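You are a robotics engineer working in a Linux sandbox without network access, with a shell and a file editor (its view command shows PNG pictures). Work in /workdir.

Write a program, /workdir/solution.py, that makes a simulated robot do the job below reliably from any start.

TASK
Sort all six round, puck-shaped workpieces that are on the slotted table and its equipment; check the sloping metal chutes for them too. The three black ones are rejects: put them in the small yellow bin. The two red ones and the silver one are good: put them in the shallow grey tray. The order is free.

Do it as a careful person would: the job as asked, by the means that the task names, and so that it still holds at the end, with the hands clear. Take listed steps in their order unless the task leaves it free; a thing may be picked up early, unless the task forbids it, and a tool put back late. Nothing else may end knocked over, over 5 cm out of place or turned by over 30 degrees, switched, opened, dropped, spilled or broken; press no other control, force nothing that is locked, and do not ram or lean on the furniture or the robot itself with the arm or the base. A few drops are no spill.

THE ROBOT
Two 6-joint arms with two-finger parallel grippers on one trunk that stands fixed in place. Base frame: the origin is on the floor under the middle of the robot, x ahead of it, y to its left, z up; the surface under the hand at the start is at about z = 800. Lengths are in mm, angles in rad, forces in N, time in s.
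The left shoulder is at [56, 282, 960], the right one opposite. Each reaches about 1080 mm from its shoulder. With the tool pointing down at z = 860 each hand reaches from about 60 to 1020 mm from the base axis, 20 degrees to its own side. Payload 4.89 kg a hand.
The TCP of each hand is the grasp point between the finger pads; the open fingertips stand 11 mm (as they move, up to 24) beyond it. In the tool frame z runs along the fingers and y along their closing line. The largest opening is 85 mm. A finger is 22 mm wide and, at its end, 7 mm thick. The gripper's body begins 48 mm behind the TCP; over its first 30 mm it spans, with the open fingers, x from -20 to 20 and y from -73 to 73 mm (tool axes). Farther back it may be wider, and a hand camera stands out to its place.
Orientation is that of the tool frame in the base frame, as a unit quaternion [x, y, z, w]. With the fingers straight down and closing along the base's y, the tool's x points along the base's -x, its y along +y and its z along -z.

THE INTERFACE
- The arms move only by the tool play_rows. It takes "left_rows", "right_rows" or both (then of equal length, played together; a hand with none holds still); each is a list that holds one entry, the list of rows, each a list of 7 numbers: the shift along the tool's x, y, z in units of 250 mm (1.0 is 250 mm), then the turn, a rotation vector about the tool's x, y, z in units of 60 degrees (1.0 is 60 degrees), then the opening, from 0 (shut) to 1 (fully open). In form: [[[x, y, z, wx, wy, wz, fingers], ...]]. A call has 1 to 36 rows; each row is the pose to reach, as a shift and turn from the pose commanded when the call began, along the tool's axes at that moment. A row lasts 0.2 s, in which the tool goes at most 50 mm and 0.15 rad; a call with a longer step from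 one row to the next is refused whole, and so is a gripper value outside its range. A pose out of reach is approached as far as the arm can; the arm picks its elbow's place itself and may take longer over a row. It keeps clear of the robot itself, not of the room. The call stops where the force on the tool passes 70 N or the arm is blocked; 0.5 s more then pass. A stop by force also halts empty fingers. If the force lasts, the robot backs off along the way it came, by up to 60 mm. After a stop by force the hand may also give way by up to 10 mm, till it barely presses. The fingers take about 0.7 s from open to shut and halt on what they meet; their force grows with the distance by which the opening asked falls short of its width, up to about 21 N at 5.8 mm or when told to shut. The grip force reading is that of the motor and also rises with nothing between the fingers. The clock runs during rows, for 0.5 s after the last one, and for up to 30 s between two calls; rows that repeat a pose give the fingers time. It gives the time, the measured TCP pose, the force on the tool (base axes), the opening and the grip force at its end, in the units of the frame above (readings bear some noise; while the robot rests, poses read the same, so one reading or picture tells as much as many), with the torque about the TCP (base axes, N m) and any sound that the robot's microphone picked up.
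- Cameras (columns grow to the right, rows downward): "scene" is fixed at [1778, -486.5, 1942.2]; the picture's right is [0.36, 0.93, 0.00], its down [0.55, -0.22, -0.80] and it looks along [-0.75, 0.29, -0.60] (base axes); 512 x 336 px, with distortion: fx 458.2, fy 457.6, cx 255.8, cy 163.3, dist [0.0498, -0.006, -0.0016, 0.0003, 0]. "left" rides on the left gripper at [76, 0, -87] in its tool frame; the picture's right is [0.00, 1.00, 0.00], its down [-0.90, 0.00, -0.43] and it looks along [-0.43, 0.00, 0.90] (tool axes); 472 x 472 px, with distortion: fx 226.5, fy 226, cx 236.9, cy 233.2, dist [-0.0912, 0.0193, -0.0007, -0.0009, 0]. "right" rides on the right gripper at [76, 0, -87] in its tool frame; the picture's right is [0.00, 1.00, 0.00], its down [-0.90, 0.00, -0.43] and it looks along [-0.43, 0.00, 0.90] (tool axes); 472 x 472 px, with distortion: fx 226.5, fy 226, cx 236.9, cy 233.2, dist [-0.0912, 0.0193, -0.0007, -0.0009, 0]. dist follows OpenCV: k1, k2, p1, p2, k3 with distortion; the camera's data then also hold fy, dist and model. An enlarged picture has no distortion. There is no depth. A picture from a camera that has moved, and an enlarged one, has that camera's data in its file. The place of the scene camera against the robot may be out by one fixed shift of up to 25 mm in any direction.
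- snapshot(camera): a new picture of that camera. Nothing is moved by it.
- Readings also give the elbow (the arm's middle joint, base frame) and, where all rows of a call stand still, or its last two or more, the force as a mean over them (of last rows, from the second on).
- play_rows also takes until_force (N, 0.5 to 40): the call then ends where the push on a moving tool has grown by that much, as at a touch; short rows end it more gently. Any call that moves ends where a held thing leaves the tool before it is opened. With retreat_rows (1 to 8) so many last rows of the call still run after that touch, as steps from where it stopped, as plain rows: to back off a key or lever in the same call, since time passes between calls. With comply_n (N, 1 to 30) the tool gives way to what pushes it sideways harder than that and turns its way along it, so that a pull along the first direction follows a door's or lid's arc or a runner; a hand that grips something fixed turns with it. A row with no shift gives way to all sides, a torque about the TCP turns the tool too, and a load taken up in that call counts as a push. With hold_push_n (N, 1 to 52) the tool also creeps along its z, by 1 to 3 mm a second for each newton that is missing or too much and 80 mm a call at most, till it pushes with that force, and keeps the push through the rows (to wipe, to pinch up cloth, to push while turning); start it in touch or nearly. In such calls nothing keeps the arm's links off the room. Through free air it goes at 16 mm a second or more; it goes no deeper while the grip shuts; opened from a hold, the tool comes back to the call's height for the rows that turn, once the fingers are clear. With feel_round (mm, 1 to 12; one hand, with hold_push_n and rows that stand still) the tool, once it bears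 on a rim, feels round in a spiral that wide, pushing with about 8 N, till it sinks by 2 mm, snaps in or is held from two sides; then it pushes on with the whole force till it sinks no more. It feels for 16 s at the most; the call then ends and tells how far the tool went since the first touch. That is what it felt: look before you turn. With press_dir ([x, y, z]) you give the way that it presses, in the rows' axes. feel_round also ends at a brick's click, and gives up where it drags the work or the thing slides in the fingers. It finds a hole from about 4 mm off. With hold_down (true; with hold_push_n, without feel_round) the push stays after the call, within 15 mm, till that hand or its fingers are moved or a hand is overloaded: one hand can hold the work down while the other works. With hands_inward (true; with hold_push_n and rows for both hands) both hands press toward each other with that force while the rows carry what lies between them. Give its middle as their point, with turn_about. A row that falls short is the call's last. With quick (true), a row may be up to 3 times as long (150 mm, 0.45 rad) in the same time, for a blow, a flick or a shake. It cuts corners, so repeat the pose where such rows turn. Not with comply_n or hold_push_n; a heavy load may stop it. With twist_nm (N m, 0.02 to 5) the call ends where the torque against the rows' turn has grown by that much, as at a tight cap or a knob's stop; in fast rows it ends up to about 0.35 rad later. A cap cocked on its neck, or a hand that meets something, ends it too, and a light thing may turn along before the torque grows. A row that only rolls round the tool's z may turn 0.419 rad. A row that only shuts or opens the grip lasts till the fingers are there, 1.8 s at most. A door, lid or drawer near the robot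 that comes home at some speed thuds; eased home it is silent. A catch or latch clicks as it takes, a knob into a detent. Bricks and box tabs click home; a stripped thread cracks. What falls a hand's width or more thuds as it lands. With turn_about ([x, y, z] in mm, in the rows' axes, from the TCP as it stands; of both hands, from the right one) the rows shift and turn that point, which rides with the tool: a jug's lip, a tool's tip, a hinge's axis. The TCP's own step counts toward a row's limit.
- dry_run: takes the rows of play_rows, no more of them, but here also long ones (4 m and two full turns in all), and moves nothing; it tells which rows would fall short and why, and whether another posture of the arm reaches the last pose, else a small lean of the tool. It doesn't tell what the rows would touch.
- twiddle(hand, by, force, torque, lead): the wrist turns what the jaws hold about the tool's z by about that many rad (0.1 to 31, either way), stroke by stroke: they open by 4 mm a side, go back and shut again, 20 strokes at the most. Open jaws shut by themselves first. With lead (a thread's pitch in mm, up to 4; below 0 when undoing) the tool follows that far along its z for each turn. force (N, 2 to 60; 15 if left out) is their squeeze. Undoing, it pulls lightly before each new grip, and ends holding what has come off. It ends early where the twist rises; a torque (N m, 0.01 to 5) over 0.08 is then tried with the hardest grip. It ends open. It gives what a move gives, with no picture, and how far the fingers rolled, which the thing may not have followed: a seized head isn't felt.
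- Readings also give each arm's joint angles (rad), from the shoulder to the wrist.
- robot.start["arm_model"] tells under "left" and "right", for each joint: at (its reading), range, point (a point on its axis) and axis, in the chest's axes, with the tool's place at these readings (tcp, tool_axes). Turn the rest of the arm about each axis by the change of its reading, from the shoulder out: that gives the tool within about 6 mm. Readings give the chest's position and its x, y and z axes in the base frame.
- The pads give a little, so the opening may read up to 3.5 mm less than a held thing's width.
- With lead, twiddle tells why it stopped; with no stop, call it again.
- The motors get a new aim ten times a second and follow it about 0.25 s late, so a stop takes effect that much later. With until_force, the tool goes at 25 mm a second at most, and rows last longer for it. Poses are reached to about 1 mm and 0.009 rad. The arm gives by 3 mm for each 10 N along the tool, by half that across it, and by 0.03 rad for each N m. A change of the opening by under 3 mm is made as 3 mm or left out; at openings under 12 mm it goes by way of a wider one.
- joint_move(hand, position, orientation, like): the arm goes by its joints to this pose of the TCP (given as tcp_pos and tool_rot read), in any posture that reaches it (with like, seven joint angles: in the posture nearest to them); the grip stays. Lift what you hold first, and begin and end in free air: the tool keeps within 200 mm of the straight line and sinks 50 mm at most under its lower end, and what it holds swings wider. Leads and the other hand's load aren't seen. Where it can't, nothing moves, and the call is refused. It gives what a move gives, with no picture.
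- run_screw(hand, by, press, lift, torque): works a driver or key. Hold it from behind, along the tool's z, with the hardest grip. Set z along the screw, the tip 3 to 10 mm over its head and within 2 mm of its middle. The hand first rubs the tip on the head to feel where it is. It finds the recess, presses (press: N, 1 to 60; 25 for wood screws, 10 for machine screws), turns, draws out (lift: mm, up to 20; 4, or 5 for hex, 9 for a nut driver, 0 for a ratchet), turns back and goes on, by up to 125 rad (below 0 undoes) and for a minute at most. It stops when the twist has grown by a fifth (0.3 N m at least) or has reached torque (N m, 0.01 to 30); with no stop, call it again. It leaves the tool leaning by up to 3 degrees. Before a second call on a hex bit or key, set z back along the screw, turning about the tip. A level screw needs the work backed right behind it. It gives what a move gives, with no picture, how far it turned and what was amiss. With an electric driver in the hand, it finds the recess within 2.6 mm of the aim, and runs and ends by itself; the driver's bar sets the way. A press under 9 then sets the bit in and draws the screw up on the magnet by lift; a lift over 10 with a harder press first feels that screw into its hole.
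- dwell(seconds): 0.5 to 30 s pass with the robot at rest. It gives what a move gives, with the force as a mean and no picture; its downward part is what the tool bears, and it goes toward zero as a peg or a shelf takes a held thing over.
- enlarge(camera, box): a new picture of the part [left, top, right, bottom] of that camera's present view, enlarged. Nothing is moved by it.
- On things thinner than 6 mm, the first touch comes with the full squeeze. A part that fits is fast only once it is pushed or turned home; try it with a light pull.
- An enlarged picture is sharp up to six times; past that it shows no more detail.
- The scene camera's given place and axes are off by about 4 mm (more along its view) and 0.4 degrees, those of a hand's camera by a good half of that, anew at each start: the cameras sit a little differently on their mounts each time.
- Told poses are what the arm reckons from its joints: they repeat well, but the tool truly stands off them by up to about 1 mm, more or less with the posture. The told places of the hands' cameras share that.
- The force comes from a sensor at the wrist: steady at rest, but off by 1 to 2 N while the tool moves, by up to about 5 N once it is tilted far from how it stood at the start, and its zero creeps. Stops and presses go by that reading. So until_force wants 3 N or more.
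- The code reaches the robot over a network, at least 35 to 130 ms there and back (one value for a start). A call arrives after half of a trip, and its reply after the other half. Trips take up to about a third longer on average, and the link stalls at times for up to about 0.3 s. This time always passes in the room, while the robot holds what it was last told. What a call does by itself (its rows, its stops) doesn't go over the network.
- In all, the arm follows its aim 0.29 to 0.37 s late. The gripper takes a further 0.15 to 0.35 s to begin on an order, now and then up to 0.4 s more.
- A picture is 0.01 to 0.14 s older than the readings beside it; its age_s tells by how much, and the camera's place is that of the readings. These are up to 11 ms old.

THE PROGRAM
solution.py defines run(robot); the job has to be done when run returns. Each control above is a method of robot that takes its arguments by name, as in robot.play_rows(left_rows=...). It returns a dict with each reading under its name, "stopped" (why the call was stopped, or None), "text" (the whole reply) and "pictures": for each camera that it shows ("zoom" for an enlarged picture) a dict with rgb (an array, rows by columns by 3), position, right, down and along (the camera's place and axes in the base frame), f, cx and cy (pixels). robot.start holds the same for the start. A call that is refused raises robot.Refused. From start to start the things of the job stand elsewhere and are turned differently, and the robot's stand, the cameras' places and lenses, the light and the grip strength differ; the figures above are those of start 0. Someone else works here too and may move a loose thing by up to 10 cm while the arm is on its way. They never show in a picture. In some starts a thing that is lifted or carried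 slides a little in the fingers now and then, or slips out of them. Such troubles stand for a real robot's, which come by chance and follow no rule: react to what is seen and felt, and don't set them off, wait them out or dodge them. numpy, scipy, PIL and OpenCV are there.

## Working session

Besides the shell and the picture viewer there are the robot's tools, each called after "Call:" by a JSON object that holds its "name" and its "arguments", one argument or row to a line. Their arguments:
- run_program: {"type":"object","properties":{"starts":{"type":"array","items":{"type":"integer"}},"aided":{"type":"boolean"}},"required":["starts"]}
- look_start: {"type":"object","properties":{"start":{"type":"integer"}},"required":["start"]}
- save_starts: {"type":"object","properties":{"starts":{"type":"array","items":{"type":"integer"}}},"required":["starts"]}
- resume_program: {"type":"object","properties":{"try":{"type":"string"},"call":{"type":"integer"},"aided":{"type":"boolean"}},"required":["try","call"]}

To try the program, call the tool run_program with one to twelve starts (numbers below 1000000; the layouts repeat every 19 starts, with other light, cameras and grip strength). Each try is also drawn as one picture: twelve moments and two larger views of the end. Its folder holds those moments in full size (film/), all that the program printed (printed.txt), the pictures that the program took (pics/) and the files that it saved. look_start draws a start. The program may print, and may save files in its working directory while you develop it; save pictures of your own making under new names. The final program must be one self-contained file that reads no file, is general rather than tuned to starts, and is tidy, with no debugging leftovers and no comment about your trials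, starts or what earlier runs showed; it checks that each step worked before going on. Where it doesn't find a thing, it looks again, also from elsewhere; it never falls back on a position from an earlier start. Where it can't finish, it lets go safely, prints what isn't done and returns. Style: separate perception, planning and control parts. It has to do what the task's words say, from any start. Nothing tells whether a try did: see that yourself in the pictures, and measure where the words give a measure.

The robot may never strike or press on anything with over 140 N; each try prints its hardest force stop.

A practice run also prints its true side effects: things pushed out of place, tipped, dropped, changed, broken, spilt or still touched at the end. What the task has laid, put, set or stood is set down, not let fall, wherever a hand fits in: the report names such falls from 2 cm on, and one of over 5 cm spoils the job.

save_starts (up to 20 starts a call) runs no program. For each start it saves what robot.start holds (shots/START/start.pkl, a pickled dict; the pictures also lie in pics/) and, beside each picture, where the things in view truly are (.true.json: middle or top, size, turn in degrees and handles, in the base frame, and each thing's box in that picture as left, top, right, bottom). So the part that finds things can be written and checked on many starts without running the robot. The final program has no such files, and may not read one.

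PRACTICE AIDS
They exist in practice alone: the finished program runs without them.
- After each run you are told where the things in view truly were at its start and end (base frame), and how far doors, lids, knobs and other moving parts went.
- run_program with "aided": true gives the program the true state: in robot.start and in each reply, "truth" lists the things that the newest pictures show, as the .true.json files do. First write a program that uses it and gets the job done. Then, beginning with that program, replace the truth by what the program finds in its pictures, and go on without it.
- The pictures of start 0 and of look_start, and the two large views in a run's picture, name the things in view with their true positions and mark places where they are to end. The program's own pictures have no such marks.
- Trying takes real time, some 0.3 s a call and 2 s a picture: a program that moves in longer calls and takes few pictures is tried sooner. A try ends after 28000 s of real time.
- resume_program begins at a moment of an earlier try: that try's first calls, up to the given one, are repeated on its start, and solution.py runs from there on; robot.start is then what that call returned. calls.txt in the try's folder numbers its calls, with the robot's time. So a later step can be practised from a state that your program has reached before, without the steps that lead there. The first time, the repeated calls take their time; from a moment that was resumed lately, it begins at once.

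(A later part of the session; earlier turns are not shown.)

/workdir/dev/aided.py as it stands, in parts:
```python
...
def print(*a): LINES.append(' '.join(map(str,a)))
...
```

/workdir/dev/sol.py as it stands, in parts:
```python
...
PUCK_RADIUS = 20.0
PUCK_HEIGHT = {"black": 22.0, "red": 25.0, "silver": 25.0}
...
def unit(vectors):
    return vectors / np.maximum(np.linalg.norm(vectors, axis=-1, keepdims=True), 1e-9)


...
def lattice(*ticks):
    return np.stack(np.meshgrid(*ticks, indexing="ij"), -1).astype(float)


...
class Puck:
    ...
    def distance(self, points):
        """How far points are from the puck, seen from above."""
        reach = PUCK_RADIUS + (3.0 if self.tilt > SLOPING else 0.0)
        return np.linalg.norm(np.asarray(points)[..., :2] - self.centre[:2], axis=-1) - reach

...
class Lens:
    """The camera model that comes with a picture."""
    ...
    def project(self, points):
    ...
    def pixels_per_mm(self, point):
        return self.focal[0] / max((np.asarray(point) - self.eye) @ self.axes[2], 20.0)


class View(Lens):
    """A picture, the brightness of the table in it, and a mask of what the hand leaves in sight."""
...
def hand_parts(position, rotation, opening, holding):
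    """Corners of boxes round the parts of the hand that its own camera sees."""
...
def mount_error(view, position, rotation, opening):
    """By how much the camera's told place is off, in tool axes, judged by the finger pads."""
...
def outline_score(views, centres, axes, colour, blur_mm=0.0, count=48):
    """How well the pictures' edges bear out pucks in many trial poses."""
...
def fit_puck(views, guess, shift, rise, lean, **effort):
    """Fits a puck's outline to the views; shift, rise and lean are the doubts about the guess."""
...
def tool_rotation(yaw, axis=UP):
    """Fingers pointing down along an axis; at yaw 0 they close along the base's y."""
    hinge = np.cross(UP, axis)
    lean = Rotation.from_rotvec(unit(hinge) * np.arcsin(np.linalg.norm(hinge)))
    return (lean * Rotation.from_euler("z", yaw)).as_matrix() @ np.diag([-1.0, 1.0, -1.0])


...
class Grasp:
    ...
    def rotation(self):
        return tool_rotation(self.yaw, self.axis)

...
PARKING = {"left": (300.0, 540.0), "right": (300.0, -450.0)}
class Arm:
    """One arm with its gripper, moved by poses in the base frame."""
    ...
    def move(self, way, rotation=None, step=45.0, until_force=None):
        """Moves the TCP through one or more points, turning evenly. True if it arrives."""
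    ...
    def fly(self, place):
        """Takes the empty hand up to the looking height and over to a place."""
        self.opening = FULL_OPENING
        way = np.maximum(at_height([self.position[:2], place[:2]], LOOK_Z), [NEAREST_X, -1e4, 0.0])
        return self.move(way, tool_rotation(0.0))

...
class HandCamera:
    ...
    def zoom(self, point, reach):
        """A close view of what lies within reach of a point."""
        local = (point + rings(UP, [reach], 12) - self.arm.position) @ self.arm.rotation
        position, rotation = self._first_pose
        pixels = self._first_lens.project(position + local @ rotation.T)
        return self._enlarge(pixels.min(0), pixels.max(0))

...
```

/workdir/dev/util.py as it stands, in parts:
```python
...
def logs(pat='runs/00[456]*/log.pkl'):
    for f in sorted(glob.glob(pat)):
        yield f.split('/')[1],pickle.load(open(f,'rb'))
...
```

View /workdir/dev/v1.png

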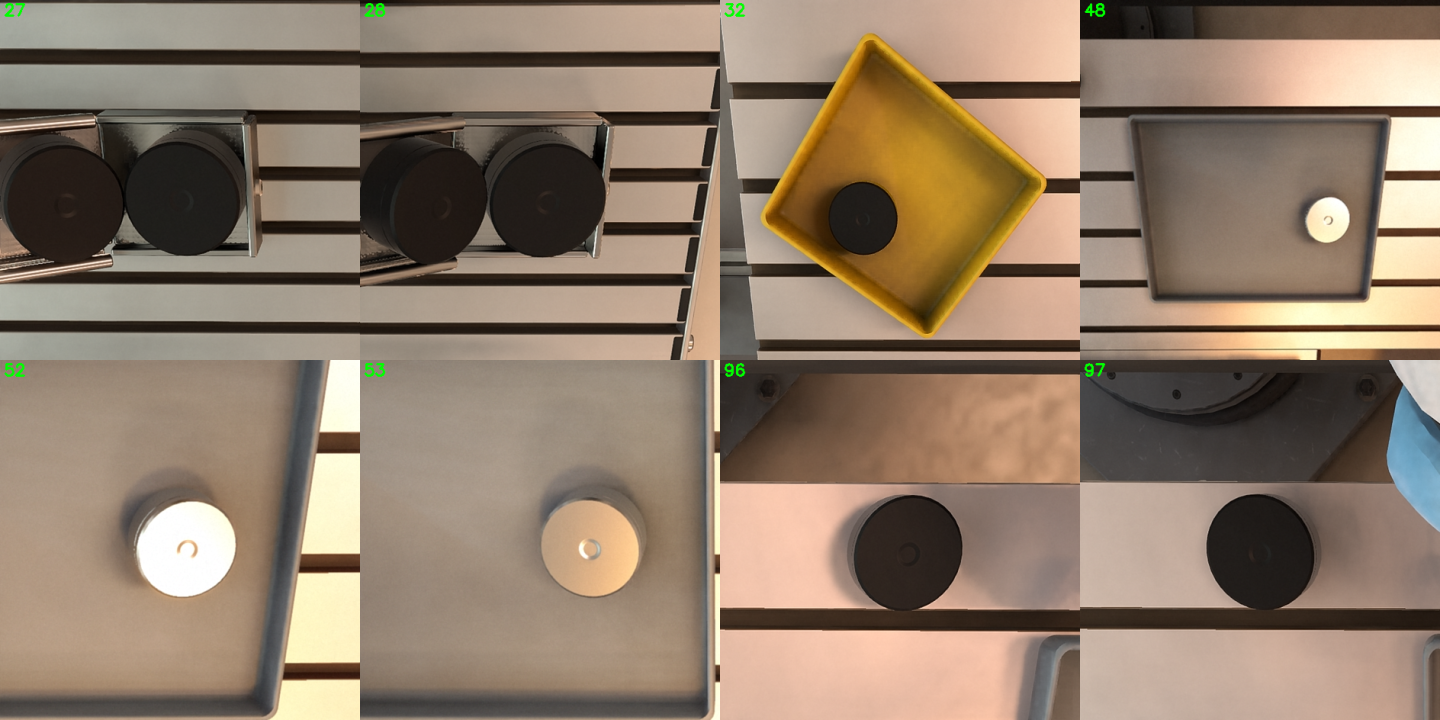

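```bash
cd /workdir; cat > dev/t12.py <<'E'
import pickle,sys
from sol import *
def load(run):
    L=pickle.load(open(f'runs/{run}/log.pkl','rb'))
    return L
def V(e): return View(e['pic'],e['white'],hand_parts(e['p'],e['R'],e['w'],e['holding']))
def tp(t):
    a=np.radians(t['tilt']); return Puck(t['name'].split()[0],np.array(t['centre'])+[0,0,0 if 'black' in t['name'] else .5*(t['centre'][2]==812)],np.array([0,np.sin(a),np.cos(a)]))
if __name__=='__main__':
  L=load('007_start0')
  for i in [3,4,5,6,7,8,25,26,96,97,101,102,103,104,110,111,152,153,154,155,19,20,21,22,27,28,80,81,52,53,90,91,32,48,95]:
    e=L[i]; v=V(e)
    T=[tp(t) for t in e['truth'] if 'workpiece' in t['name']]
    p=min(T,key=lambda p:np.linalg.norm(v.project(p.centre)-236))
    g=lattice(np.arange(-10,10,.25),np.arange(-10,10,.25),[0]).reshape(-1,3)+p.centre
    s=outline_score([v],g,np.broadcast_to(p.axis,g.shape),'silver'); k=s.argmax()
    print(i,e['side'][0],e['p'].round(),p.colour,'err',(g[k]-p.centre)[:2].round(1),'s',s[k].round(2),'age',e['pic'].get('age_s'),'ppm',v.pixels_per_mm(p.centre).round(1))
E
python3 dev/t12.py
```

```text
3 l [ 280.  101. 1100.] red err [ 1. -2.] s 0.83 age 0.117 ppm 3.4
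4 l [ 280.  -40. 1100.] red err [ 1.5 -1.8] s 0.8 age 0.119 ppm 3.4
5 l [ 404.  -84. 1099.] red err [ 1.5 -1.5] s 0.81 age 0.129 ppm 3.7
6 l [ 403.   56. 1100.] red err [ 1.  -1.5] s 0.8 age 0.111 ppm 3.7
7 l [ 280.  130. 1099.] black err [ 1.5 -1.5] s 0.65 age 0.128 ppm 3.4
8 l [ 280.  271. 1100.] black err [ 1.2 -1.8] s 0.68 age 0.099 ppm 3.4
25 r [ 281.  132. 1101.] black err [0.2 2.2] s 0.64 age 0.126 ppm 3.4
26 r [ 279.  272. 1100.] black err [0.2 2.8] s 0.64 age 0.118 ppm 3.4
96 r [ 280.  137. 1100.] black err [0.5 2.5] s 0.69 age 0.106 ppm 3.4
97 r [ 280.  277. 1101.] black err [0.2 2.8] s 0.66 age 0.111 ppm 3.4
101 l [ 280.  272. 1099.] black err [ 1.  -1.5] s 0.68 age 0.098 ppm 3.4
102 l [ 280.  132. 1100.] black err [ 1.2 -1.8] s 0.65 age 0.123 ppm 3.4
103 r [ 278.  132. 1098.] black err [0.5 2.2] s 0.63 age 0.109 ppm 3.5
104 r [ 280.  272. 1100.] black err [0.2 2.5] s 0.6 age 0.104 ppm 3.5
110 r [ 282.  132. 1101.] black err [0.2 2.8] s 0.63 age 0.108 ppm 3.4
111 r [ 281.  272. 1100.] black err [0.2 3. ] s 0.63 age 0.113 ppm 3.5
152 r [ 281.  132. 1098.] black err [1.  1.8] s 0.65 age 0.122 ppm 3.4
153 r [ 280.  272. 1100.] black err [0.2 3. ] s 0.6 age 0.114 ppm 3.5
154 r [ 280.  276. 1100.] black err [0. 3.] s 0.66 age 0.132 ppm 3.5
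155 r [ 280.  137. 1099.] black err [0.5 2. ] s 0.62 age 0.104 ppm 3.4
19 r [ 812. -160. 1100.] black err [0. 2.] s 0.48 age 0.104 ppm 3.8
20 r [ 813. -300. 1100.] black err [-0.2  1.8] s 0.54 age 0.132 ppm 3.7
21 r [ 819. -347. 1100.] black err [0. 1.] s 0.41 age 0.116 ppm 4.0
22 r [ 819. -207. 1100.] black err [-0.5  1.2] s 0.42 age 0.133 ppm 4.0
27 r [ 811. -158. 1099.] black err [0.2 2. ] s 0.47 age 0.114 ppm 3.7
28 r [ 812. -298. 1101.] black err [-0.2  1.5] s 0.53 age 0.129 ppm 3.7
80 r [ 811. -341. 1099.] black err [0. 1.] s 0.49 age 0.12 ppm 3.6
81 r [ 812. -202. 1100.] black err [-0.2  2.8] s 0.47 age 0.125 ppm 3.7
52 l [ 329.  353. 1100.] silver err [ 0.8 -2. ] s 0.43 age 0.102 ppm 3.2
53 l [ 328.  493. 1100.] silver err [ 1.2 -2.5] s 0.46 age 0.107 ppm 3.2
90 r [ 648. -150. 1101.] black err [0.  2.5] s 0.58 age 0.104 ppm 3.7
91 r [ 648.  -10. 1100.] black err [-0.5  2.8] s 0.5 age 0.108 ppm 3.7
32 r [ 411. -189. 1100.] black err [-0.2  2. ] s 0.7 age 0.124 ppm 2.2
48 l [ 391.  372. 1100.] silver err [ 0.2 -2.8] s 0.48 age 0.117 ppm 1.4
95 r [ 411. -190. 1099.] black err [0.  2.8] s 0.81 age 0.119 ppm 2.3
```

```bash
cd /workdir; cp dev/sol.py solution.py; cat >> solution.py <<'E'

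def run(robot):
    import time
    L,R=Arm(robot,'left'),Arm(robot,'right'); out=[]
    def T(name,f):
        t=time.time(); f(); out.append(f"time {name} {time.time()-t:.1f}")
    T('fly',lambda:L.fly(PARKING['left'])); T('fly',lambda:R.fly((400,0)))
    T('look',R.camera.look); T('look',R.camera.look); T('zoom64',lambda:R.camera.zoom(np.array([400,0,810.]),64)); T('zoom110',lambda:R.camera.zoom(np.array([400,0,810.]),110))
    T('slow',lambda:R.move([400,0,1000],step=10,until_force=8)); T('fast',lambda:R.move([400,0,1100]))
    def dry(A,pts,yaw):
        w=Rotation.from_matrix(A.rotation.T@tool_rotation(yaw)).as_rotvec()
        rows=[[*((np.array(p)-A.position)@A.rotation/250),*(w/(np.pi/3)),1.0] for p in pts]
        return robot.dry_run(**{A.side+'_rows':[np.array(rows).tolist()]})['text']
    for y in (100,150,200,250,300):
        for x in (220,250,280,320):
            for yaw in (-1.0,0,1.0):
                out.append(f"R {x} {y} {yaw} "+dry(R,[[max(x,320),y,1100],[x,y,960],[x,y,880],[x,y,830]],yaw).replace('\n',' | '))
    for y in (-100,-200,-280):
        for x in (220,260):
            out.append(f"R {x} {y} 0 "+dry(R,[[max(x,320),y,1100],[x,y,960],[x,y,880],[x,y,830]],0).replace('\n',' | '))
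    R.fly(PARKING['right']); L.fly((400,0))
    for y in (-100,-170,-240):
        for x in (250,300,360,450):
            for yaw in (-1.0,0,1.0):
                out.append(f"L {x} {y} {yaw} "+dry(L,[[400,0,880],[x,y,880],[x,y,830]],yaw).replace('\n',' | '))
    open('lines.txt','w').write('\n'.join(out))
E
```

```text
(no output)
```

Call:
{"name": "run_program", "arguments": {
  "starts": [0],
  "aided": true
}}

```text
start 0: the program ran to its end; ended at 25 s after 112 calls; force stops 0; side effects: none; picture: runs/008_start0/film.png
truly, at the start (base frame, mm): black workpiece middle [229.0, 204.0, 811.0], turned -54.0 degrees; yellow reject tray middle [361.0, -191.0, 820.0], turned -126.0 degrees; black workpiece middle [822.0, -230.0, 843.0], turned -90.0 degrees; black workpiece middle [822.0, -273.0, 852.0], turned -90.0 degrees; red workpiece middle [236.0, 34.0, 812.0], turned 94.0 degrees; grey stock tray top [340.0, 374.0, 803.0], turned -90.0 degrees; red workpiece middle [412.0, -6.0, 812.0], turned 51.0 degrees; silver workpiece middle [295.0, 222.0, 812.0], turned 176.0 degrees; near arm forearm middle [558.0, -387.0, 950.0], turned to 48.0 degrees (shut -30.0, open 60.0); near arm upper link middle [615.0, -397.0, 957.0], turned to 0.0 degrees (shut -12.0, open 40.0); steel pallet two middle [550.0, 358.0, 810.0], turned -90.0 degrees; near arm wrist middle [488.0, -387.0, 866.0], turned to 2.0 degrees (shut -60.0, open 70.0); near arm turret middle [626.0, -383.0, 871.0], turned to 0.0 degrees (shut -110.0, open 12.0); steel pallet three middle [550.0, 110.0, 810.0], turned -90.0 degrees; near arm right jaw middle [450.0, -369.0, 818.0], slid to -0.0 (shut -4.0, open 17.0); near arm left jaw middle [450.0, -405.0, 818.0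], slid to -0.0 (shut -4.0, open 17.0)
truly, at the end (base frame, mm): black workpiece middle [229.0, 204.0, 811.0], turned -54.0 degrees; yellow reject tray middle [361.0, -191.0, 820.0], turned -126.0 degrees; black workpiece middle [822.0, -230.0, 843.0], turned -90.0 degrees; black workpiece middle [822.0, -273.0, 852.0], turned -90.0 degrees; red workpiece middle [236.0, 34.0, 812.0], turned 94.0 degrees; grey stock tray top [340.0, 374.0, 803.0], turned -90.0 degrees; red workpiece middle [412.0, -6.0, 812.0], turned 51.0 degrees; silver workpiece middle [295.0, 222.0, 812.0], turned 176.0 degrees; near arm forearm middle [558.0, -387.0, 950.0], turned to 48.0 degrees (shut -30.0, open 60.0); near arm wrist middle [488.0, -387.0, 866.0], turned to 2.0 degrees (shut -60.0, open 70.0); near arm left jaw middle [450.0, -405.0, 818.0], slid to -0.0 (shut -4.0, open 17.0); near arm right jaw middle [450.0, -369.0, 818.0], slid to -0.0 (shut -4.0, open 17.0); steel pallet three middle [550.0, 110.0, 810.0], turned -90.0 degrees; near arm upper link middle [615.0, -397.0, 957.0], turned to 0.0 degrees (shut -12.0, open 40.0); red air valve middle [415.0, -418.0, 751.0], turned to 0.0 degrees (shut 0.0, open 90.0); near arm turret middle [626.0, -383.0, 871.0], turned to 0.0 degrees (shut -110.0, open 12.0)
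truly, parts that move: near arm forearm turns from -30 (shut) to 60 (open) degrees: 48 at the start, 48 to 48 on the way, 48 at the end; near arm upper link turns from -12 (shut) to 40 (open) degrees: 0 at the start, 0 to 0 on the way, 0 at the end; near arm wrist turns from -60 (shut) to 70 (open) degrees: 2 at the start, 2 to 2 on the way, 2 at the end; near arm turret turns from -110 (shut) to 12 (open) degrees: 0 at the start, 0 to 0 on the way, 0 at the end; near arm right jaw slides from -4 (shut) to 17 (open) mm: -0 at the start, -0 to -0 on the way, -0 at the end; near arm left jaw slides from -4 (shut) to 17 (open) mm: -0 at the start, -0 to -0 on the way, -0 at the end; red air valve turns from 0 (shut) to 90 (open) degrees: 0 at the start, 0 to 0 on the way, 0 at the end
```

```bash
cd /workdir; d=$(ls -d runs/* | tail -1); grep time $d/lines.txt | head -8; grep '^R 220 200 0\|^R 320 100 0' $d/lines.txt | cut -c1-700
```

```text
time fly 2.2
time fly 1.7
time look 33.8
time look 1.5
time zoom64 18.9
time zoom110 16.8
time slow 3.9
time fast 20.3
R 320 100 0 every row is in reach
R 220 200 0 right hand would fall short: row 2, 3, 4 (row 2: the arm would meet the other arm; short by 35.0 mm and 0.0 rad; another posture of the arm reaches the last pose)
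```

```bash
cd /workdir; grep -v '^time' runs/008_start0/lines.txt | grep -v 'every row' | sed 's/hand would fall short://; s/the arm would meet//; s/another posture of the arm reaches the last pose/ALT/; s/ and 0.0 rad//' | cut -c1-110; grep -c 'every row' runs/008_start0/lines.txt; uptime
```

```text
R 220 150 -1.0 right  row 3, 4 (row 3:  the other arm; short by 45.0 mm; ALT)
R 220 200 -1.0 right  row 2, 3, 4 (row 2:  the other arm; short by 28.0 mm; no clear posture reaches the last 
R 220 200 0 right  row 2, 3, 4 (row 2:  the other arm; short by 35.0 mm; ALT)
R 220 200 1.0 right  row 2, 3, 4 (row 2:  the other arm; short by 52.0 mm; ALT)
R 250 200 -1.0 right  row 2, 3, 4 (row 2:  the other arm; short by 13.0 mm; no clear posture reaches the last 
R 250 200 1.0 right  row 2, 3, 4 (row 2:  the other arm; short by 29.0 mm; ALT)
R 280 200 -1.0 right  row 3, 4 (row 3:  the other arm; short by 63.0 mm; ALT)
R 220 250 -1.0 right  row 2, 3, 4 (row 2:  the other arm; short by 40.0 mm; no clear posture reaches the last 
R 220 250 0 right  row 2, 3, 4 (row 2:  the other arm; short by 66.0 mm; no clear posture reaches the last pos
R 220 250 1.0 right  row 2, 3, 4 (row 2:  the other arm; short by 94.0 mm; no clear posture reaches the last p
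R 250 250 -1.0 right  row 2, 3, 4 (row 2:  the other arm; short by 27.0 mm; no clear posture reaches the last 
R 250 250 0 right  row 2, 3, 4 (row 2:  the other arm; short by 35.0 mm; no clear posture reaches the last pos
R 250 250 1.0 right  row 2, 3, 4 (row 2:  the other arm; short by 68.0 mm; no clear posture reaches the last p
R 280 250 -1.0 right  row 2, 3, 4 (row 2:  the other arm; short by 6.0 mm; no clear posture reaches the last p
R 280 250 0 right  row 2, 3, 4 (row 2:  the other arm; short by 11.0 mm; no clear posture reaches the last pos
R 280 250 1.0 right  row 2, 3, 4 (row 2:  the other arm; short by 44.0 mm; no clear posture reaches the last p
R 320 250 0 right  row 3, 4 (row 3:  the other arm; short by 30.0 mm; ALT)
R 220 300 -1.0 right  row 2, 3, 4 (row 2:  the other arm; short by 99.0 mm; no clear posture reaches the last 
R 220 300 0 right  row 2, 3, 4 (row 2:  the other arm; short by 65.0 mm; no clear posture reaches the last pos
R 220 300 1.0 right  row 2, 3, 4 (row 2:  the other arm; short by 105.0 mm; no clear posture reaches the last 
R 250 300 -1.0 right  row 2, 3, 4 (row 2:  the other arm; short by 73.0 mm; no clear posture reaches the last 
R 250 300 0 right  row 2, 3, 4 (row 2:  the other arm; short by 39.0 mm; no clear posture reaches the last pos
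R 250 300 1.0 right  row 2, 3, 4 (row 2:  the other arm; short by 81.0 mm; no clear posture reaches the last p
R 280 300 -1.0 right  row 2, 3, 4 (row 2:  the other arm; short by 38.0 mm; no clear posture reaches the last 
R 280 300 0 right  row 2, 3, 4 (row 2:  the other arm; short by 27.0 mm; no clear posture reaches the last pos
R 280 300 1.0 right  row 2, 3, 4 (row 2:  the other arm; short by 53.0 mm; no clear posture reaches the last p
R 320 300 0 right  row 3, 4 (row 3:  the other arm; short by 71.0 mm; no clear posture reaches the last pose f
R 320 300 1.0 right  row 3, 4 (row 3:  the other arm; short by 69.0 mm; ALT)
R 220 -280 0 right  row 3, 4 (row 3:  the robot's body; short by 34.0 mm; no clear posture reaches the last po
L 250 -170 1.0 left  row 2, 3 (row 2:  the other arm; short by 7.0 mm; ALT)
L 250 -240 -1.0 left  row 2, 3 (row 2:  the other arm; short by 29.0 mm; no clear posture reaches the last pos
L 250 -240 0 left  row 2, 3 (row 2:  the other arm; short by 37.0 mm; no clear posture reaches the last pose f
L 250 -240 1.0 left  row 2, 3 (row 2:  the other arm; short by 52.0 mm; no clear posture reaches the last pose
69
 13:57:08 up  4:20,  0 users,  load average: 0.00, 0.01, 0.06
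```

```bash
cd /workdir; ls shots/0 shots/0/pics 2>/dev/null | head; python3 - <<'E'
import json,glob,numpy as np
for s in range(19):
    T={}
    for f in glob.glob(f'shots/{s}/**/*.true.json',recursive=True):
        j=json.load(open(f)); j=j['things'] if isinstance(j,dict) else j
        for t in j:
            c=t.get('centre',t.get('top'))
            if ('workp' in t['name'] and c[0]<700) or 'yellow' in t['name'] or 'grey' in t['name']: T[(t['name'][:3],*map(int,c[:2]))]=1
    print(s,' '.join(f"{n}({x},{y})"+(f"!{d:.0f}" if (d:=np.hypot(x-56,abs(y)-282))<260 else '') for n,x,y in sorted(T)))
E
```

```text
shots/0:
pics
start.pkl

shots/0/pics:
000_left.json
000_left.png
000_left.true.json
000_right.json
000_right.png
0 bla(229,204)!190 gre(340,374) red(236,34) red(412,-6) sil(295,222)!246 yel(361,-191)
1 bla(298,81) gre(340,250) red(347,-4) red(461,49) sil(266,-74) yel(420,-172)
2 bla(362,75) gre(282,300)!227 red(258,134)!250 red(362,143) sil(257,51) yel(376,-137)
3 bla(356,270) gre(390,501) red(298,146) red(477,172) sil(365,-25) yel(488,-5)
4 bla(384,92) gre(405,350) red(230,112)!243 red(458,109) sil(311,73) yel(320,-45)
5 bla(469,49) gre(340,432) red(327,250) red(449,247) sil(226,230)!178 yel(282,29)
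6 bla(354,136) gre(340,336) red(229,60) red(255,-5) sil(261,-96) yel(403,-213)
7 bla(499,278) gre(356,300) red(328,103) red(481,166) sil(433,100) yel(479,-64)
8 bla(233,-73) gre(340,274) red(233,26) red(359,95) sil(314,10) yel(411,-110)
9 bla(270,216)!224 gre(340,409) red(241,35) red(386,85) sil(228,135)!226 yel(365,-125)
10 bla(425,198) gre(340,407) red(327,223) red(437,8) sil(251,221)!204 yel(310,-7)
11 bla(471,282) gre(340,388) red(320,179) red(431,142) sil(245,-11) yel(396,-83)
12 bla(442,7) gre(298,250)!244 red(445,202) red(449,-199) sil(312,67) yel(314,-208)
13 bla(436,247) gre(340,416) red(317,18) red(387,108) sil(275,115) yel(439,-49)
14 bla(425,241) gre(340,399) red(292,188)!254 red(461,-31) sil(320,86) yel(329,-28)
15 bla(236,-33) gre(340,313) red(374,119) red(458,212) sil(460,-30) yel(401,-187)
16 bla(343,283) gre(390,466) red(414,67) red(470,145) sil(328,128) yel(410,-87)
17 bla(479,120) gre(390,290) red(389,131) red(512,2) sil(495,-104) yel(314,-20)
18 bla(414,43) gre(340,322) red(241,116)!249 red(242,-102)!259 sil(351,62) yel(364,-60)
```

```bash
cd /workdir; cat > dev/ds.py <<'E'
import pickle,sys,re,os,glob
import numpy as np, cv2
import sol
from sol import *
from t12 import tp
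def shrink(pic,c,ppm):
    k=ppm/Lens(pic).pixels_per_mm(c)
    if k>=1: return pic
    h,w=pic['rgb'].shape[:2]; W,H=round(w*k),round(h*k); k=W/w
    return {**pic,'rgb':cv2.resize(pic['rgb'],(W,H),interpolation=cv2.INTER_AREA),'f':pic['f']*k,'cx':(pic['cx']+.5)*k-.5,'cy':(pic['cy']+.5)*H/h-.5}
def V(e,c=None,ppm=99):
    return View(e['pic'] if c is None else shrink(e['pic'],c,ppm),e['white'],hand_parts(e['p'],e['R'],e['w'],e['holding']))
def pairs(pat='runs/007*'):
    out=[]
    for d in sorted(glob.glob(pat)):
        if not os.path.exists(d+'/log.pkl'): continue
        L=pickle.load(open(d+'/log.pkl','rb')); seen={}
        for m in re.finditer(r'identify_pucks \[v(\d+), v(\d+)\] (\[.*?\])',open(d+'/lines.txt').read()):
            a,b=L[int(m[1])],L[int(m[2])]; place=np.array(eval(m[3]))
            T=[tp(t) for t in a['truth'] or [] if 'workpiece' in t['name']]
            T=[t for t in T if t.distance(place)<10]
            key=(a['side'],tuple(T[0].centre)) if T else tuple(place.round(-1))
            seen[key]=seen.get(key,0)+1
            if seen[key]<=3: out.append((f"{d[5:]}:{m[1]}",[a,b],place,T[0] if T else None))
    return out
def oldpairs():
    if os.path.exists('dev/old.pkl'): return pickle.load(open('dev/old.pkl','rb'))
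    from util import logs
    out=[]
    for name,log in logs():
        W={e['side']:np.median(e['pic']['rgb'][40:230].max(-1)) for e in (log[0],log[3])}
        off={e['side']:mount_error(View(e['pic']),e['p'],e['R'],e['w']) for e in (log[0],log[3])}
        for i,e in enumerate(log):
            if e['tag']=='closez' and log[i-2]['tag']=='hoverz':
                T=[tp(t) for t in e['truth'] if 'workpiece' in t['name']]; G=e['p']+e['R'][:,2]*66
                t=min(T,key=lambda t:np.linalg.norm(t.centre-G))
                if np.linalg.norm(t.centre-G)>15 or t.colour=='red': continue
                es=[dict(pic={**x['pic'],'position':x['pic']['position']-x['R']@off[x['side']]},white=W[x['side']],p=x['p'],R=x['R'],w=x['w'],holding=False,side=x['side']) for x in (log[i-2],e)]
                out.append((f"{name}:{i}",es,t.centre+[3,-4,-5],t))
    pickle.dump(out,open('dev/old.pkl','wb')); return out
E
cat > dev/t13.py <<'E'
from ds import *
P=pairs()+oldpairs()
WB,WD=0.5,0.3
def outline(centres, axes, colour, eye, count):
    half = PUCK_HEIGHT[colour] / 2 - 1.0
    centres, axes = centres[:, None], axes[:, None]
    sight = eye - centres
    rise = (sight * axes).sum(-1, keepdims=True)
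    toward = unit(sight - rise * axes + [1e-3, 1e-3, 0.0])
    across = np.cross(axes, toward)
    reach = np.maximum((sight * toward).sum(-1, keepdims=True), 1e-3)
    angles = np.linspace(0, 2 * np.pi, count, endpoint=False)[:, None]
    radial = np.cos(angles) * toward + np.sin(angles) * across
    tangent = np.cos(angles) * across - np.sin(angles) * toward
    wall_seen = (reach * np.cos(angles) > PUCK_RADIUS)[..., 0]
    cosine = np.minimum(PUCK_RADIUS / reach, 1.0)
    wall_length = np.linalg.norm(np.cross(unit(sight), axes), axis=-1) * (cosine[..., 0] < 1)
    levels = np.linspace(-0.85, 0.85, count // 6)[:, None]
    parts = []
    for side in (1, -1):
        face_seen = (side * rise > half)[..., 0]
        weight = np.where(face_seen,1.0,WB*wall_seen)
        parts.append((centres + side * half * axes + RR * radial, tangent, weight))
        flank = cosine * toward + side * np.sqrt(1 - cosine ** 2) * across
        line = centres + PUCK_RADIUS * flank + levels * half * axes
        parts.append((line, np.broadcast_to(axes, line.shape), WB*wall_length.repeat(len(levels), 1)))
    if WD: parts.append((centres+(half+.5)*axes+RD*radial[:,::4],tangent[:,::4],np.full((len(centres),count//4),WD)))
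    return [np.concatenate(part, 1) for part in zip(*parts)]
sol.puck_outline=outline
for ppm,WB,WD,RR,RD in [(9,1,0,20,4),(2.2,1,0,20,4),(1.5,1,0,20,4),(2.2,.4,0,20,4),(2.2,.4,0,19.7,4),(2.2,.4,0.7,20,4),(2.2,.4,0.7,20,3.3)]:
    R={}
    for name,es,place,t in P:
        if t is None: continue
        vs=[V(e,place,ppm) for e in es]
        f=fit_puck(vs,t,2,3,0.05 if t.tilt>.1 else 0,rounds=10,count=100)
        k=t.colour[:3]+('' if t.centre[2]<820 else f"c{np.degrees(t.tilt):.0f}")+('' if t.foot_z<802 or t.centre[2]>820 else 'in')
        R.setdefault(k,[]).append((f.score,f.centre[2]-t.centre[2],np.degrees(np.arccos(min(1,f.axis@t.axis)))))
    print(ppm,WB,WD,RR,RD,' | '.join(f"{k} {np.min(a,0)[0]:.2f}/{np.median(a,0)[0]:.2f} z{np.mean(a,0)[1]:.1f}±{np.std(a,0)[1]:.1f}"+(f" t{np.max(a,0)[2]:.0f}" if '30' in k else '') for k,a in sorted(R.items())))
E
time python3 dev/t13.py
```

```text
9 1 0 20 4 bla 0.34/0.60 z0.1±0.6 | blac0 0.32/0.46 z0.5±1.1 | blac30 0.42/0.54 z-1.0±1.0 t4 | blain 0.59/0.59 z-1.1±0.0 | red 0.67/0.76 z0.1±0.4 | sil 0.54/0.69 z-0.2±0.9 | silin 0.42/0.45 z-0.4±1.4
2.2 1 0 20 4 bla 0.39/0.68 z-0.1±0.7 | blac0 0.35/0.48 z0.7±1.2 | blac30 0.48/0.58 z-1.1±1.0 t3 | blain 0.68/0.68 z-0.2±0.0 | red 0.75/0.80 z-0.1±0.5 | sil 0.54/0.65 z-0.1±1.0 | silin 0.44/0.44 z-0.8±0.7
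1.5 1 0 20 4 bla 0.38/0.71 z-0.3±0.8 | blac0 0.38/0.46 z0.5±1.4 | blac30 0.46/0.52 z-1.2±1.0 t3 | blain 0.74/0.74 z-0.3±0.0 | red 0.77/0.79 z-0.1±0.4 | sil 0.51/0.60 z-0.1±1.0 | silin 0.45/0.46 z-0.9±0.9
2.2 0.4 0 20 4 bla 0.38/0.69 z-0.1±0.7 | blac0 0.37/0.48 z0.5±1.1 | blac30 0.49/0.61 z-1.1±1.0 t3 | blain 0.70/0.70 z-0.1±0.0 | red 0.77/0.80 z-0.1±0.4 | sil 0.54/0.64 z-0.1±1.0 | silin 0.43/0.47 z-1.4±0.5
2.2 0.4 0 19.7 4 bla 0.38/0.68 z1.1±0.7 | blac0 0.44/0.51 z1.4±1.3 | blac30 0.48/0.57 z-0.4±1.1 t3 | blain 0.64/0.64 z0.6±0.0 | red 0.70/0.71 z0.8±0.4 | sil 0.51/0.61 z0.7±1.0 | silin 0.56/0.58 z-0.6±0.7
2.2 0.4 0.7 20 4 bla 0.35/0.64 z-0.1±0.7 | blac0 0.35/0.45 z0.8±1.1 | blac30 0.45/0.56 z-1.0±1.0 t3 | blain 0.63/0.63 z-0.2±0.0 | red 0.68/0.72 z-0.1±0.5 | sil 0.51/0.60 z-0.0±1.0 | silin 0.43/0.45 z-1.1±0.4
2.2 0.4 0.7 20 3.3 bla 0.33/0.61 z-0.2±0.8 | blac0 0.35/0.42 z0.7±1.4 | blac30 0.44/0.54 z-1.1±1.1 t3 | blain 0.61/0.61 z-0.1±0.0 | red 0.67/0.70 z-0.0±0.4 | sil 0.48/0.55 z-0.1±1.0 | silin 0.45/0.46 z-1.6±0.6
real	1m45.549s
user	1m37.906s
sys	0m7.763s
```

```bash
cd /workdir; ls dev runs; cat dev/build.sh; wc -l dev/part*.py dev/tail.py; cat dev/part1.py
```

```text
dev:
aided.py
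base.py
build.sh
cal.pkl
ds.py
list.py
m0.png
m1.png
mont.py
old.pkl
p_cand.py
p_hand.py
p_view.py
part1.py
part2.py
part3.py
part4.py
part5.py
s1.py
s2.py
s3.py
s4.py
show.py
showl.py
showp.py
sol.py
t1.py
t10.py
t11.py
t12.py
t13.py
t2.py
t3.py
t4.py
t5.py
t6.py
t7.py
t8.py
t9.py
tail.py
tri.py
util.py
v1.png
v2.png

runs:
002_start0
003_start0
004_start0
005_start1
005_start3
005_start4
006_start11
006_start12
006_start13
006_start17
006_start21
006_start5
006_start7
007_start0
008_start0
#!/bin/sh
cd /workdir; cat dev/part[1-5].py > dev/sol.py
if [ "$1" = clean ]; then cp dev/sol.py solution.py; else cat dev/sol.py dev/tail.py > solution.py; fi
python3 -c "import ast;ast.parse(open('solution.py').read())"; wc -l dev/sol.py
  304 dev/part1.py
  161 dev/part2.py
  100 dev/part3.py
  128 dev/part4.py
  382 dev/part5.py
   65 dev/tail.py
 1140 total
"""Sorts six workpieces: black ones into the yellow bin, red and silver ones into the grey tray.

Lengths are in mm and angles in rad, in the robot's base frame.
"""
import heapq
from dataclasses import dataclass, field, replace

import cv2
import numpy as np
from scipy import ndimage
from scipy.spatial.transform import Rotation

# ======================================================================================
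# The things of the job, and the hand
# ======================================================================================

UP = np.array([0.0, 0.0, 1.0])
TABLE_Z = 800.0
WORK_AREA = np.array([[170.0, -450.0], [1010.0, 750.0]])

PUCK_RADIUS = 20.0
PUCK_HEIGHT = {"black": 22.0, "red": 25.0, "silver": 25.0}
PUCK_COUNT = {"black": 3, "red": 2, "silver": 1}
SLOPING = 0.25                  # a puck that tilts less than this counts as upright
LYING = 0.7                     # and one that tilts more than this as lying on its side

FULL_OPENING = 85.0
FINGER_WIDTH = 22.0
FINGER_THICKNESS = 12.0


def unit(vectors):
    return vectors / np.maximum(np.linalg.norm(vectors, axis=-1, keepdims=True), 1e-9)


def heading(angles):
    return np.stack([np.cos(angles), np.sin(angles)], -1)


def half_turn(angles):
    """Angles of undirected lines, brought between -pi/2 and pi/2."""
    return (angles + np.pi / 2) % np.pi - np.pi / 2


def at_height(points, z):
    points = np.asarray(points, float)[..., :2]
    return np.concatenate([points, np.full(points.shape[:-1] + (1,), float(z))], -1)


def lattice(*ticks):
    return np.stack(np.meshgrid(*ticks, indexing="ij"), -1).astype(float)


def cross_axes(axis):
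    first = unit(np.cross(axis, [0.6, 0.48, 0.64]))
    return np.array([first, np.cross(axis, first)])


def rings(axis, radii, count=16):
    """Points on circles round the origin, square to an axis."""
    circle = heading(np.linspace(0, 2 * np.pi, count, endpoint=False)) @ cross_axes(axis)
    return np.concatenate([radius * circle for radius in radii])


def tip_length(opening):
    """How far the fingertips stand beyond the TCP at an opening."""
    return float(np.interp(opening, [0, 20, 40, 60, 85], [24.0, 23.4, 21.2, 17.7, 11.0]))


@dataclass(eq=False)
class Puck:
    colour: str
    centre: np.ndarray
    axis: np.ndarray
    score: float = 0.0
    failures: int = 0
    barred_yaws: list = field(default_factory=list)

    @property
    def height(self):
        return PUCK_HEIGHT[self.colour]

    @property
    def top(self):
        return self.centre + self.axis * self.height / 2

    @property
    def tilt(self):
        return float(np.arccos(min(1.0, abs(self.axis[2]))))

    @property
    def foot_z(self):
        return (self.centre[2] - self.height / 2 * np.cos(self.tilt)
                - PUCK_RADIUS * np.sin(self.tilt))

    def distance(self, points):
        """How far points are from the puck, seen from above."""
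        reach = PUCK_RADIUS + (3.0 if self.tilt > SLOPING else 0.0)
        return np.linalg.norm(np.asarray(points)[..., :2] - self.centre[:2], axis=-1) - reach

    def overlaps(self, other):
        return np.linalg.norm(self.centre[:2] - other.centre[:2]) < 1.2 * PUCK_RADIUS


@dataclass(eq=False)
class Container:
    name: str
    colours: tuple              # of the pucks that belong in it
    yellow: bool
    half_size: tuple
    rim_z: float
    floor_z: float
    berths: tuple               # the best order of filling: place along and across, finger line
    pose: np.ndarray = None     # x, y and yaw, once it has been found
    checked: bool = False       # whether it has been looked at closely since it was last used

    @property
    def axes(self):
        return heading(self.pose[2] + np.array([0.0, np.pi / 2]))

    def to_local(self, points):
        return (np.asarray(points)[..., :2] - self.pose[:2]) @ self.axes.T

    def to_base(self, local):
        return self.pose[:2] + np.asarray(local) @ self.axes

    def inset(self, points):
        """How far points are inside the outline; negative outside."""
        return (self.half_size - np.abs(self.to_local(points))).min(-1)

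    def holds(self, puck):
        return (self.pose is not None and self.inset(puck.centre) > 10
                and puck.foot_z < self.floor_z + 12)


CONTAINERS = (
    Container("yellow bin", ("black",), True, (60.0, 55.0), TABLE_Z + 40, TABLE_Z + 4,
              ((-14, -24, 0.0), (-14, 24, 0.0), (28, 0, np.pi / 2))),
    Container("grey tray", ("red", "silver"), False, (110.0, 80.0), TABLE_Z + 22, TABLE_Z + 3,
              ((-64, 0, 0.0), (0, 0, 0.0), (64, 0, 0.0))),
)


# ======================================================================================
# Perception: cameras and edges
# ======================================================================================

class Lens:
    """The camera model that comes with a picture."""

    def __init__(self, picture):
        self.eye = np.array(picture["position"], float)
        self.axes = unit(np.array([picture["right"], picture["down"], picture["along"]], float))
        self.focal = np.array([picture["f"], picture.get("fy", picture["f"])])
        self.middle = np.array([picture["cx"], picture["cy"]])
        self.distortion = list(picture.get("dist", [0.0] * 5))

    def project(self, points):
        local = (np.asarray(points, float) - self.eye) @ self.axes.T
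        depth = np.maximum(local[..., 2], 1.0)
        x, y = local[..., 0] / depth, local[..., 1] / depth
        k1, k2, p1, p2, k3 = self.distortion
        r2 = np.minimum(x * x + y * y, 4.0)
        gain = 1 + r2 * (k1 + r2 * (k2 + r2 * k3))
        bent = np.stack([x * gain + 2 * p1 * x * y + p2 * (r2 + 2 * x * x),
                         y * gain + p1 * (r2 + 2 * y * y) + 2 * p2 * x * y], -1)
        return np.clip(self.middle + self.focal * bent, -2e4, 2e4)

    def pixels_per_mm(self, point):
        return self.focal[0] / max((np.asarray(point) - self.eye) @ self.axes[2], 20.0)


class View(Lens):
    """A picture, the brightness of the table in it, and a mask of what the hand leaves in sight."""

    def __init__(self, picture, white=1.0, hand_parts=()):
        super().__init__(picture)
        self.rgb = np.asarray(picture["rgb"], np.float32)
        self.white = white
        self.clear = np.ones(self.rgb.shape[:2], np.float32)
        for corners in hand_parts:
            outline = cv2.convexHull(np.round(self.project(corners)).astype(np.int32))
            cv2.fillConvexPoly(self.clear, outline, 0.0)
        self._edge_fields = {0: edge_directions(self.rgb) * self.clear[..., None]}

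    def sees(self, points):
        return sample(self.clear, self.project(points)) > 0.99

    def colours(self, points):
        """Colours where the points appear, with the table's brightness as 1."""
        return sample(self.rgb, self.project(points)) / self.white

    def edge_field(self, near, blur_mm):
        """Edge directions as doubled-angle vectors, blurred by so much at the given point."""
        blur = round(2 * blur_mm * self.pixels_per_mm(near)) / 2
        if blur not in self._edge_fields:
            self._edge_fields[blur] = cv2.GaussianBlur(self._edge_fields[0], (0, 0), blur)
        return self._edge_fields[blur]

    def edginess(self, points, blur_mm=0.0):
        """How much of an edge, of any direction, there is where the points appear."""
        edges = self.edge_field(points.reshape(-1, 3).mean(0), blur_mm)
        return np.linalg.norm(sample(edges, self.project(points)), axis=-1)

    def edge_support(self, points, tangents, blur_mm=0.0):
        """How well edges run along the tangents where the points appear, from -1 to 1."""
        pixels = self.project(points)
        along = unit(self.project(points + tangents) - pixels)
        edges = sample(self.edge_field(points.reshape(-1, 3).mean(0), blur_mm), pixels)
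        return (edges[..., 0] * (along[..., 1] ** 2 - along[..., 0] ** 2)
                - edges[..., 1] * 2 * along[..., 0] * along[..., 1])


def sample(image, pixels):
    """Values of an image at any array of pixels; zero outside it."""
    flat = pixels.reshape(-1, 2).astype(np.float32)
    padded = np.pad(flat, ((0, -len(flat) % 256), (0, 0))).reshape(-1, 256, 2)
    values = cv2.remap(image, padded, None, cv2.INTER_LINEAR).reshape((-1,) + image.shape[2:])
    return values[:len(flat)].reshape(pixels.shape[:-1] + image.shape[2:])


def edge_directions(rgb):
    """Thinned edges, weighed against the picture's own grain rather than by contrast."""
    smooth = cv2.GaussianBlur(np.log(rgb + 60.0), (0, 0), 1.0)
    gx = cv2.Sobel(smooth, cv2.CV_32F, 1, 0) / 8
    gy = cv2.Sobel(smooth, cv2.CV_32F, 0, 1) / 8
    power = (gx * gx + gy * gy).mean(2)
    grain = max(0.006 ** 2, 12 * float(np.percentile(power, 30)))
    ridge = power / (cv2.dilate(power, np.ones((3, 3), np.uint8)) + 1e-12)
    doubled = np.stack([(gx * gx - gy * gy).mean(2), (2 * gx * gy).mean(2)], -1)
    return doubled * (ridge / (power + grain))[..., None]


def ramp(values, low, high):
    return np.clip((values - low) / (high - low), 0.0, 1.0)


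def redness(colours):
    return ramp((colours[..., 0] - colours[..., 1:].max(-1)) / (colours.sum(-1) + 0.15), 0.12, 0.28)


def yellowness(colours):
    return ramp((colours[..., :2].min(-1) - colours[..., 2]) / (colours.sum(-1) + 0.15), 0.12, 0.22)


def darkness(colours):
    return ramp(colours.max(-1), 0.48, 0.28)


def maximise(score, start, spread, rounds=14, count=240):
    """Cross-entropy search; score(poses, blur_mm) sharpens as the search narrows."""
    rng = np.random.default_rng(0)
    mean, cover = np.array(start, float), np.diag(np.square(spread))
    for blur_mm in np.r_[np.geomspace(2.0, 0.4, rounds - 4), np.zeros(4)]:
        poses = rng.multivariate_normal(mean, cover, count, method="eigh")
        poses[0] = mean
        best = poses[np.argsort(-score(poses, blur_mm))[:count // 10]]
        cover = 0.7 * (best - mean).T @ (best - mean) / len(best) + 0.3 * cover
        mean = best.mean(0)
    return mean, float(score(mean[None], 0.0)[0])


def best_peaks(score, grid, usable, count):
    """The best local maxima of score(points) over the usable points of a lattice."""
    if not usable.any():
        return []
    values = np.full(usable.shape, -np.inf)
    batches = np.array_split(grid[usable], usable.sum() // 2000 + 1)
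    values[usable] = np.concatenate([score(batch) for batch in batches])
    peaks = usable & (values == ndimage.maximum_filter(values, 5))
    return grid[peaks][np.argsort(-values[peaks])[:count]]


def hand_parts(position, rotation, opening, holding):
    """Corners of boxes round the parts of the hand that its own camera sees."""
    tip, gap = tip_length(opening), opening / 2
    boxes = [lattice([-22, 22], [-75, 75], [-70, -44])]
    for side in (1, -1):
        boxes.append(lattice([-13, 13], [side * (gap - 2), side * (gap + 14)], [tip - 42, tip + 2]))
        boxes.append(lattice([-20, 20], [side * (gap - 14), side * (gap + 30)], [-50, tip - 38]))
    if holding:
        boxes.append(lattice([-23, 23], [-21, 21], [0, tip + 15]))
    return [position + box.reshape(-1, 3) @ rotation.T for box in boxes]


def mount_error(view, position, rotation, opening):
    """By how much the camera's told place is off, in tool axes, judged by the finger pads."""
    tip, points, tangents = tip_length(opening), [], []
    for side in (1, -1):
        for x, y in ((-11.0, opening / 2), (11.0, opening / 2 + 1.2)):
            points += [[x, side * y, z] for z in np.linspace(tip - 32, tip - 4, 10)]
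            tangents += [[0.0, 0.0, 1.0]] * 10
        points += [[x, side * opening / 2, tip] for x in np.linspace(-8, 8, 10)]
        tangents += [[1.0, 0.0, 0.0]] * 10

    def support(shifts, blur_mm):
        pads = position + (np.array(points) + shifts[:, None]) @ rotation.T
        return view.edge_support(pads, np.array(tangents) @ rotation.T, blur_mm).mean(1)

    shift, score = maximise(support, np.zeros(3), [2.5, 2.0, 3.5])
    bevel = np.array([0.6, 0.0, -1.0])
    return shift - bevel if score > 0.35 else np.zeros(3)
```

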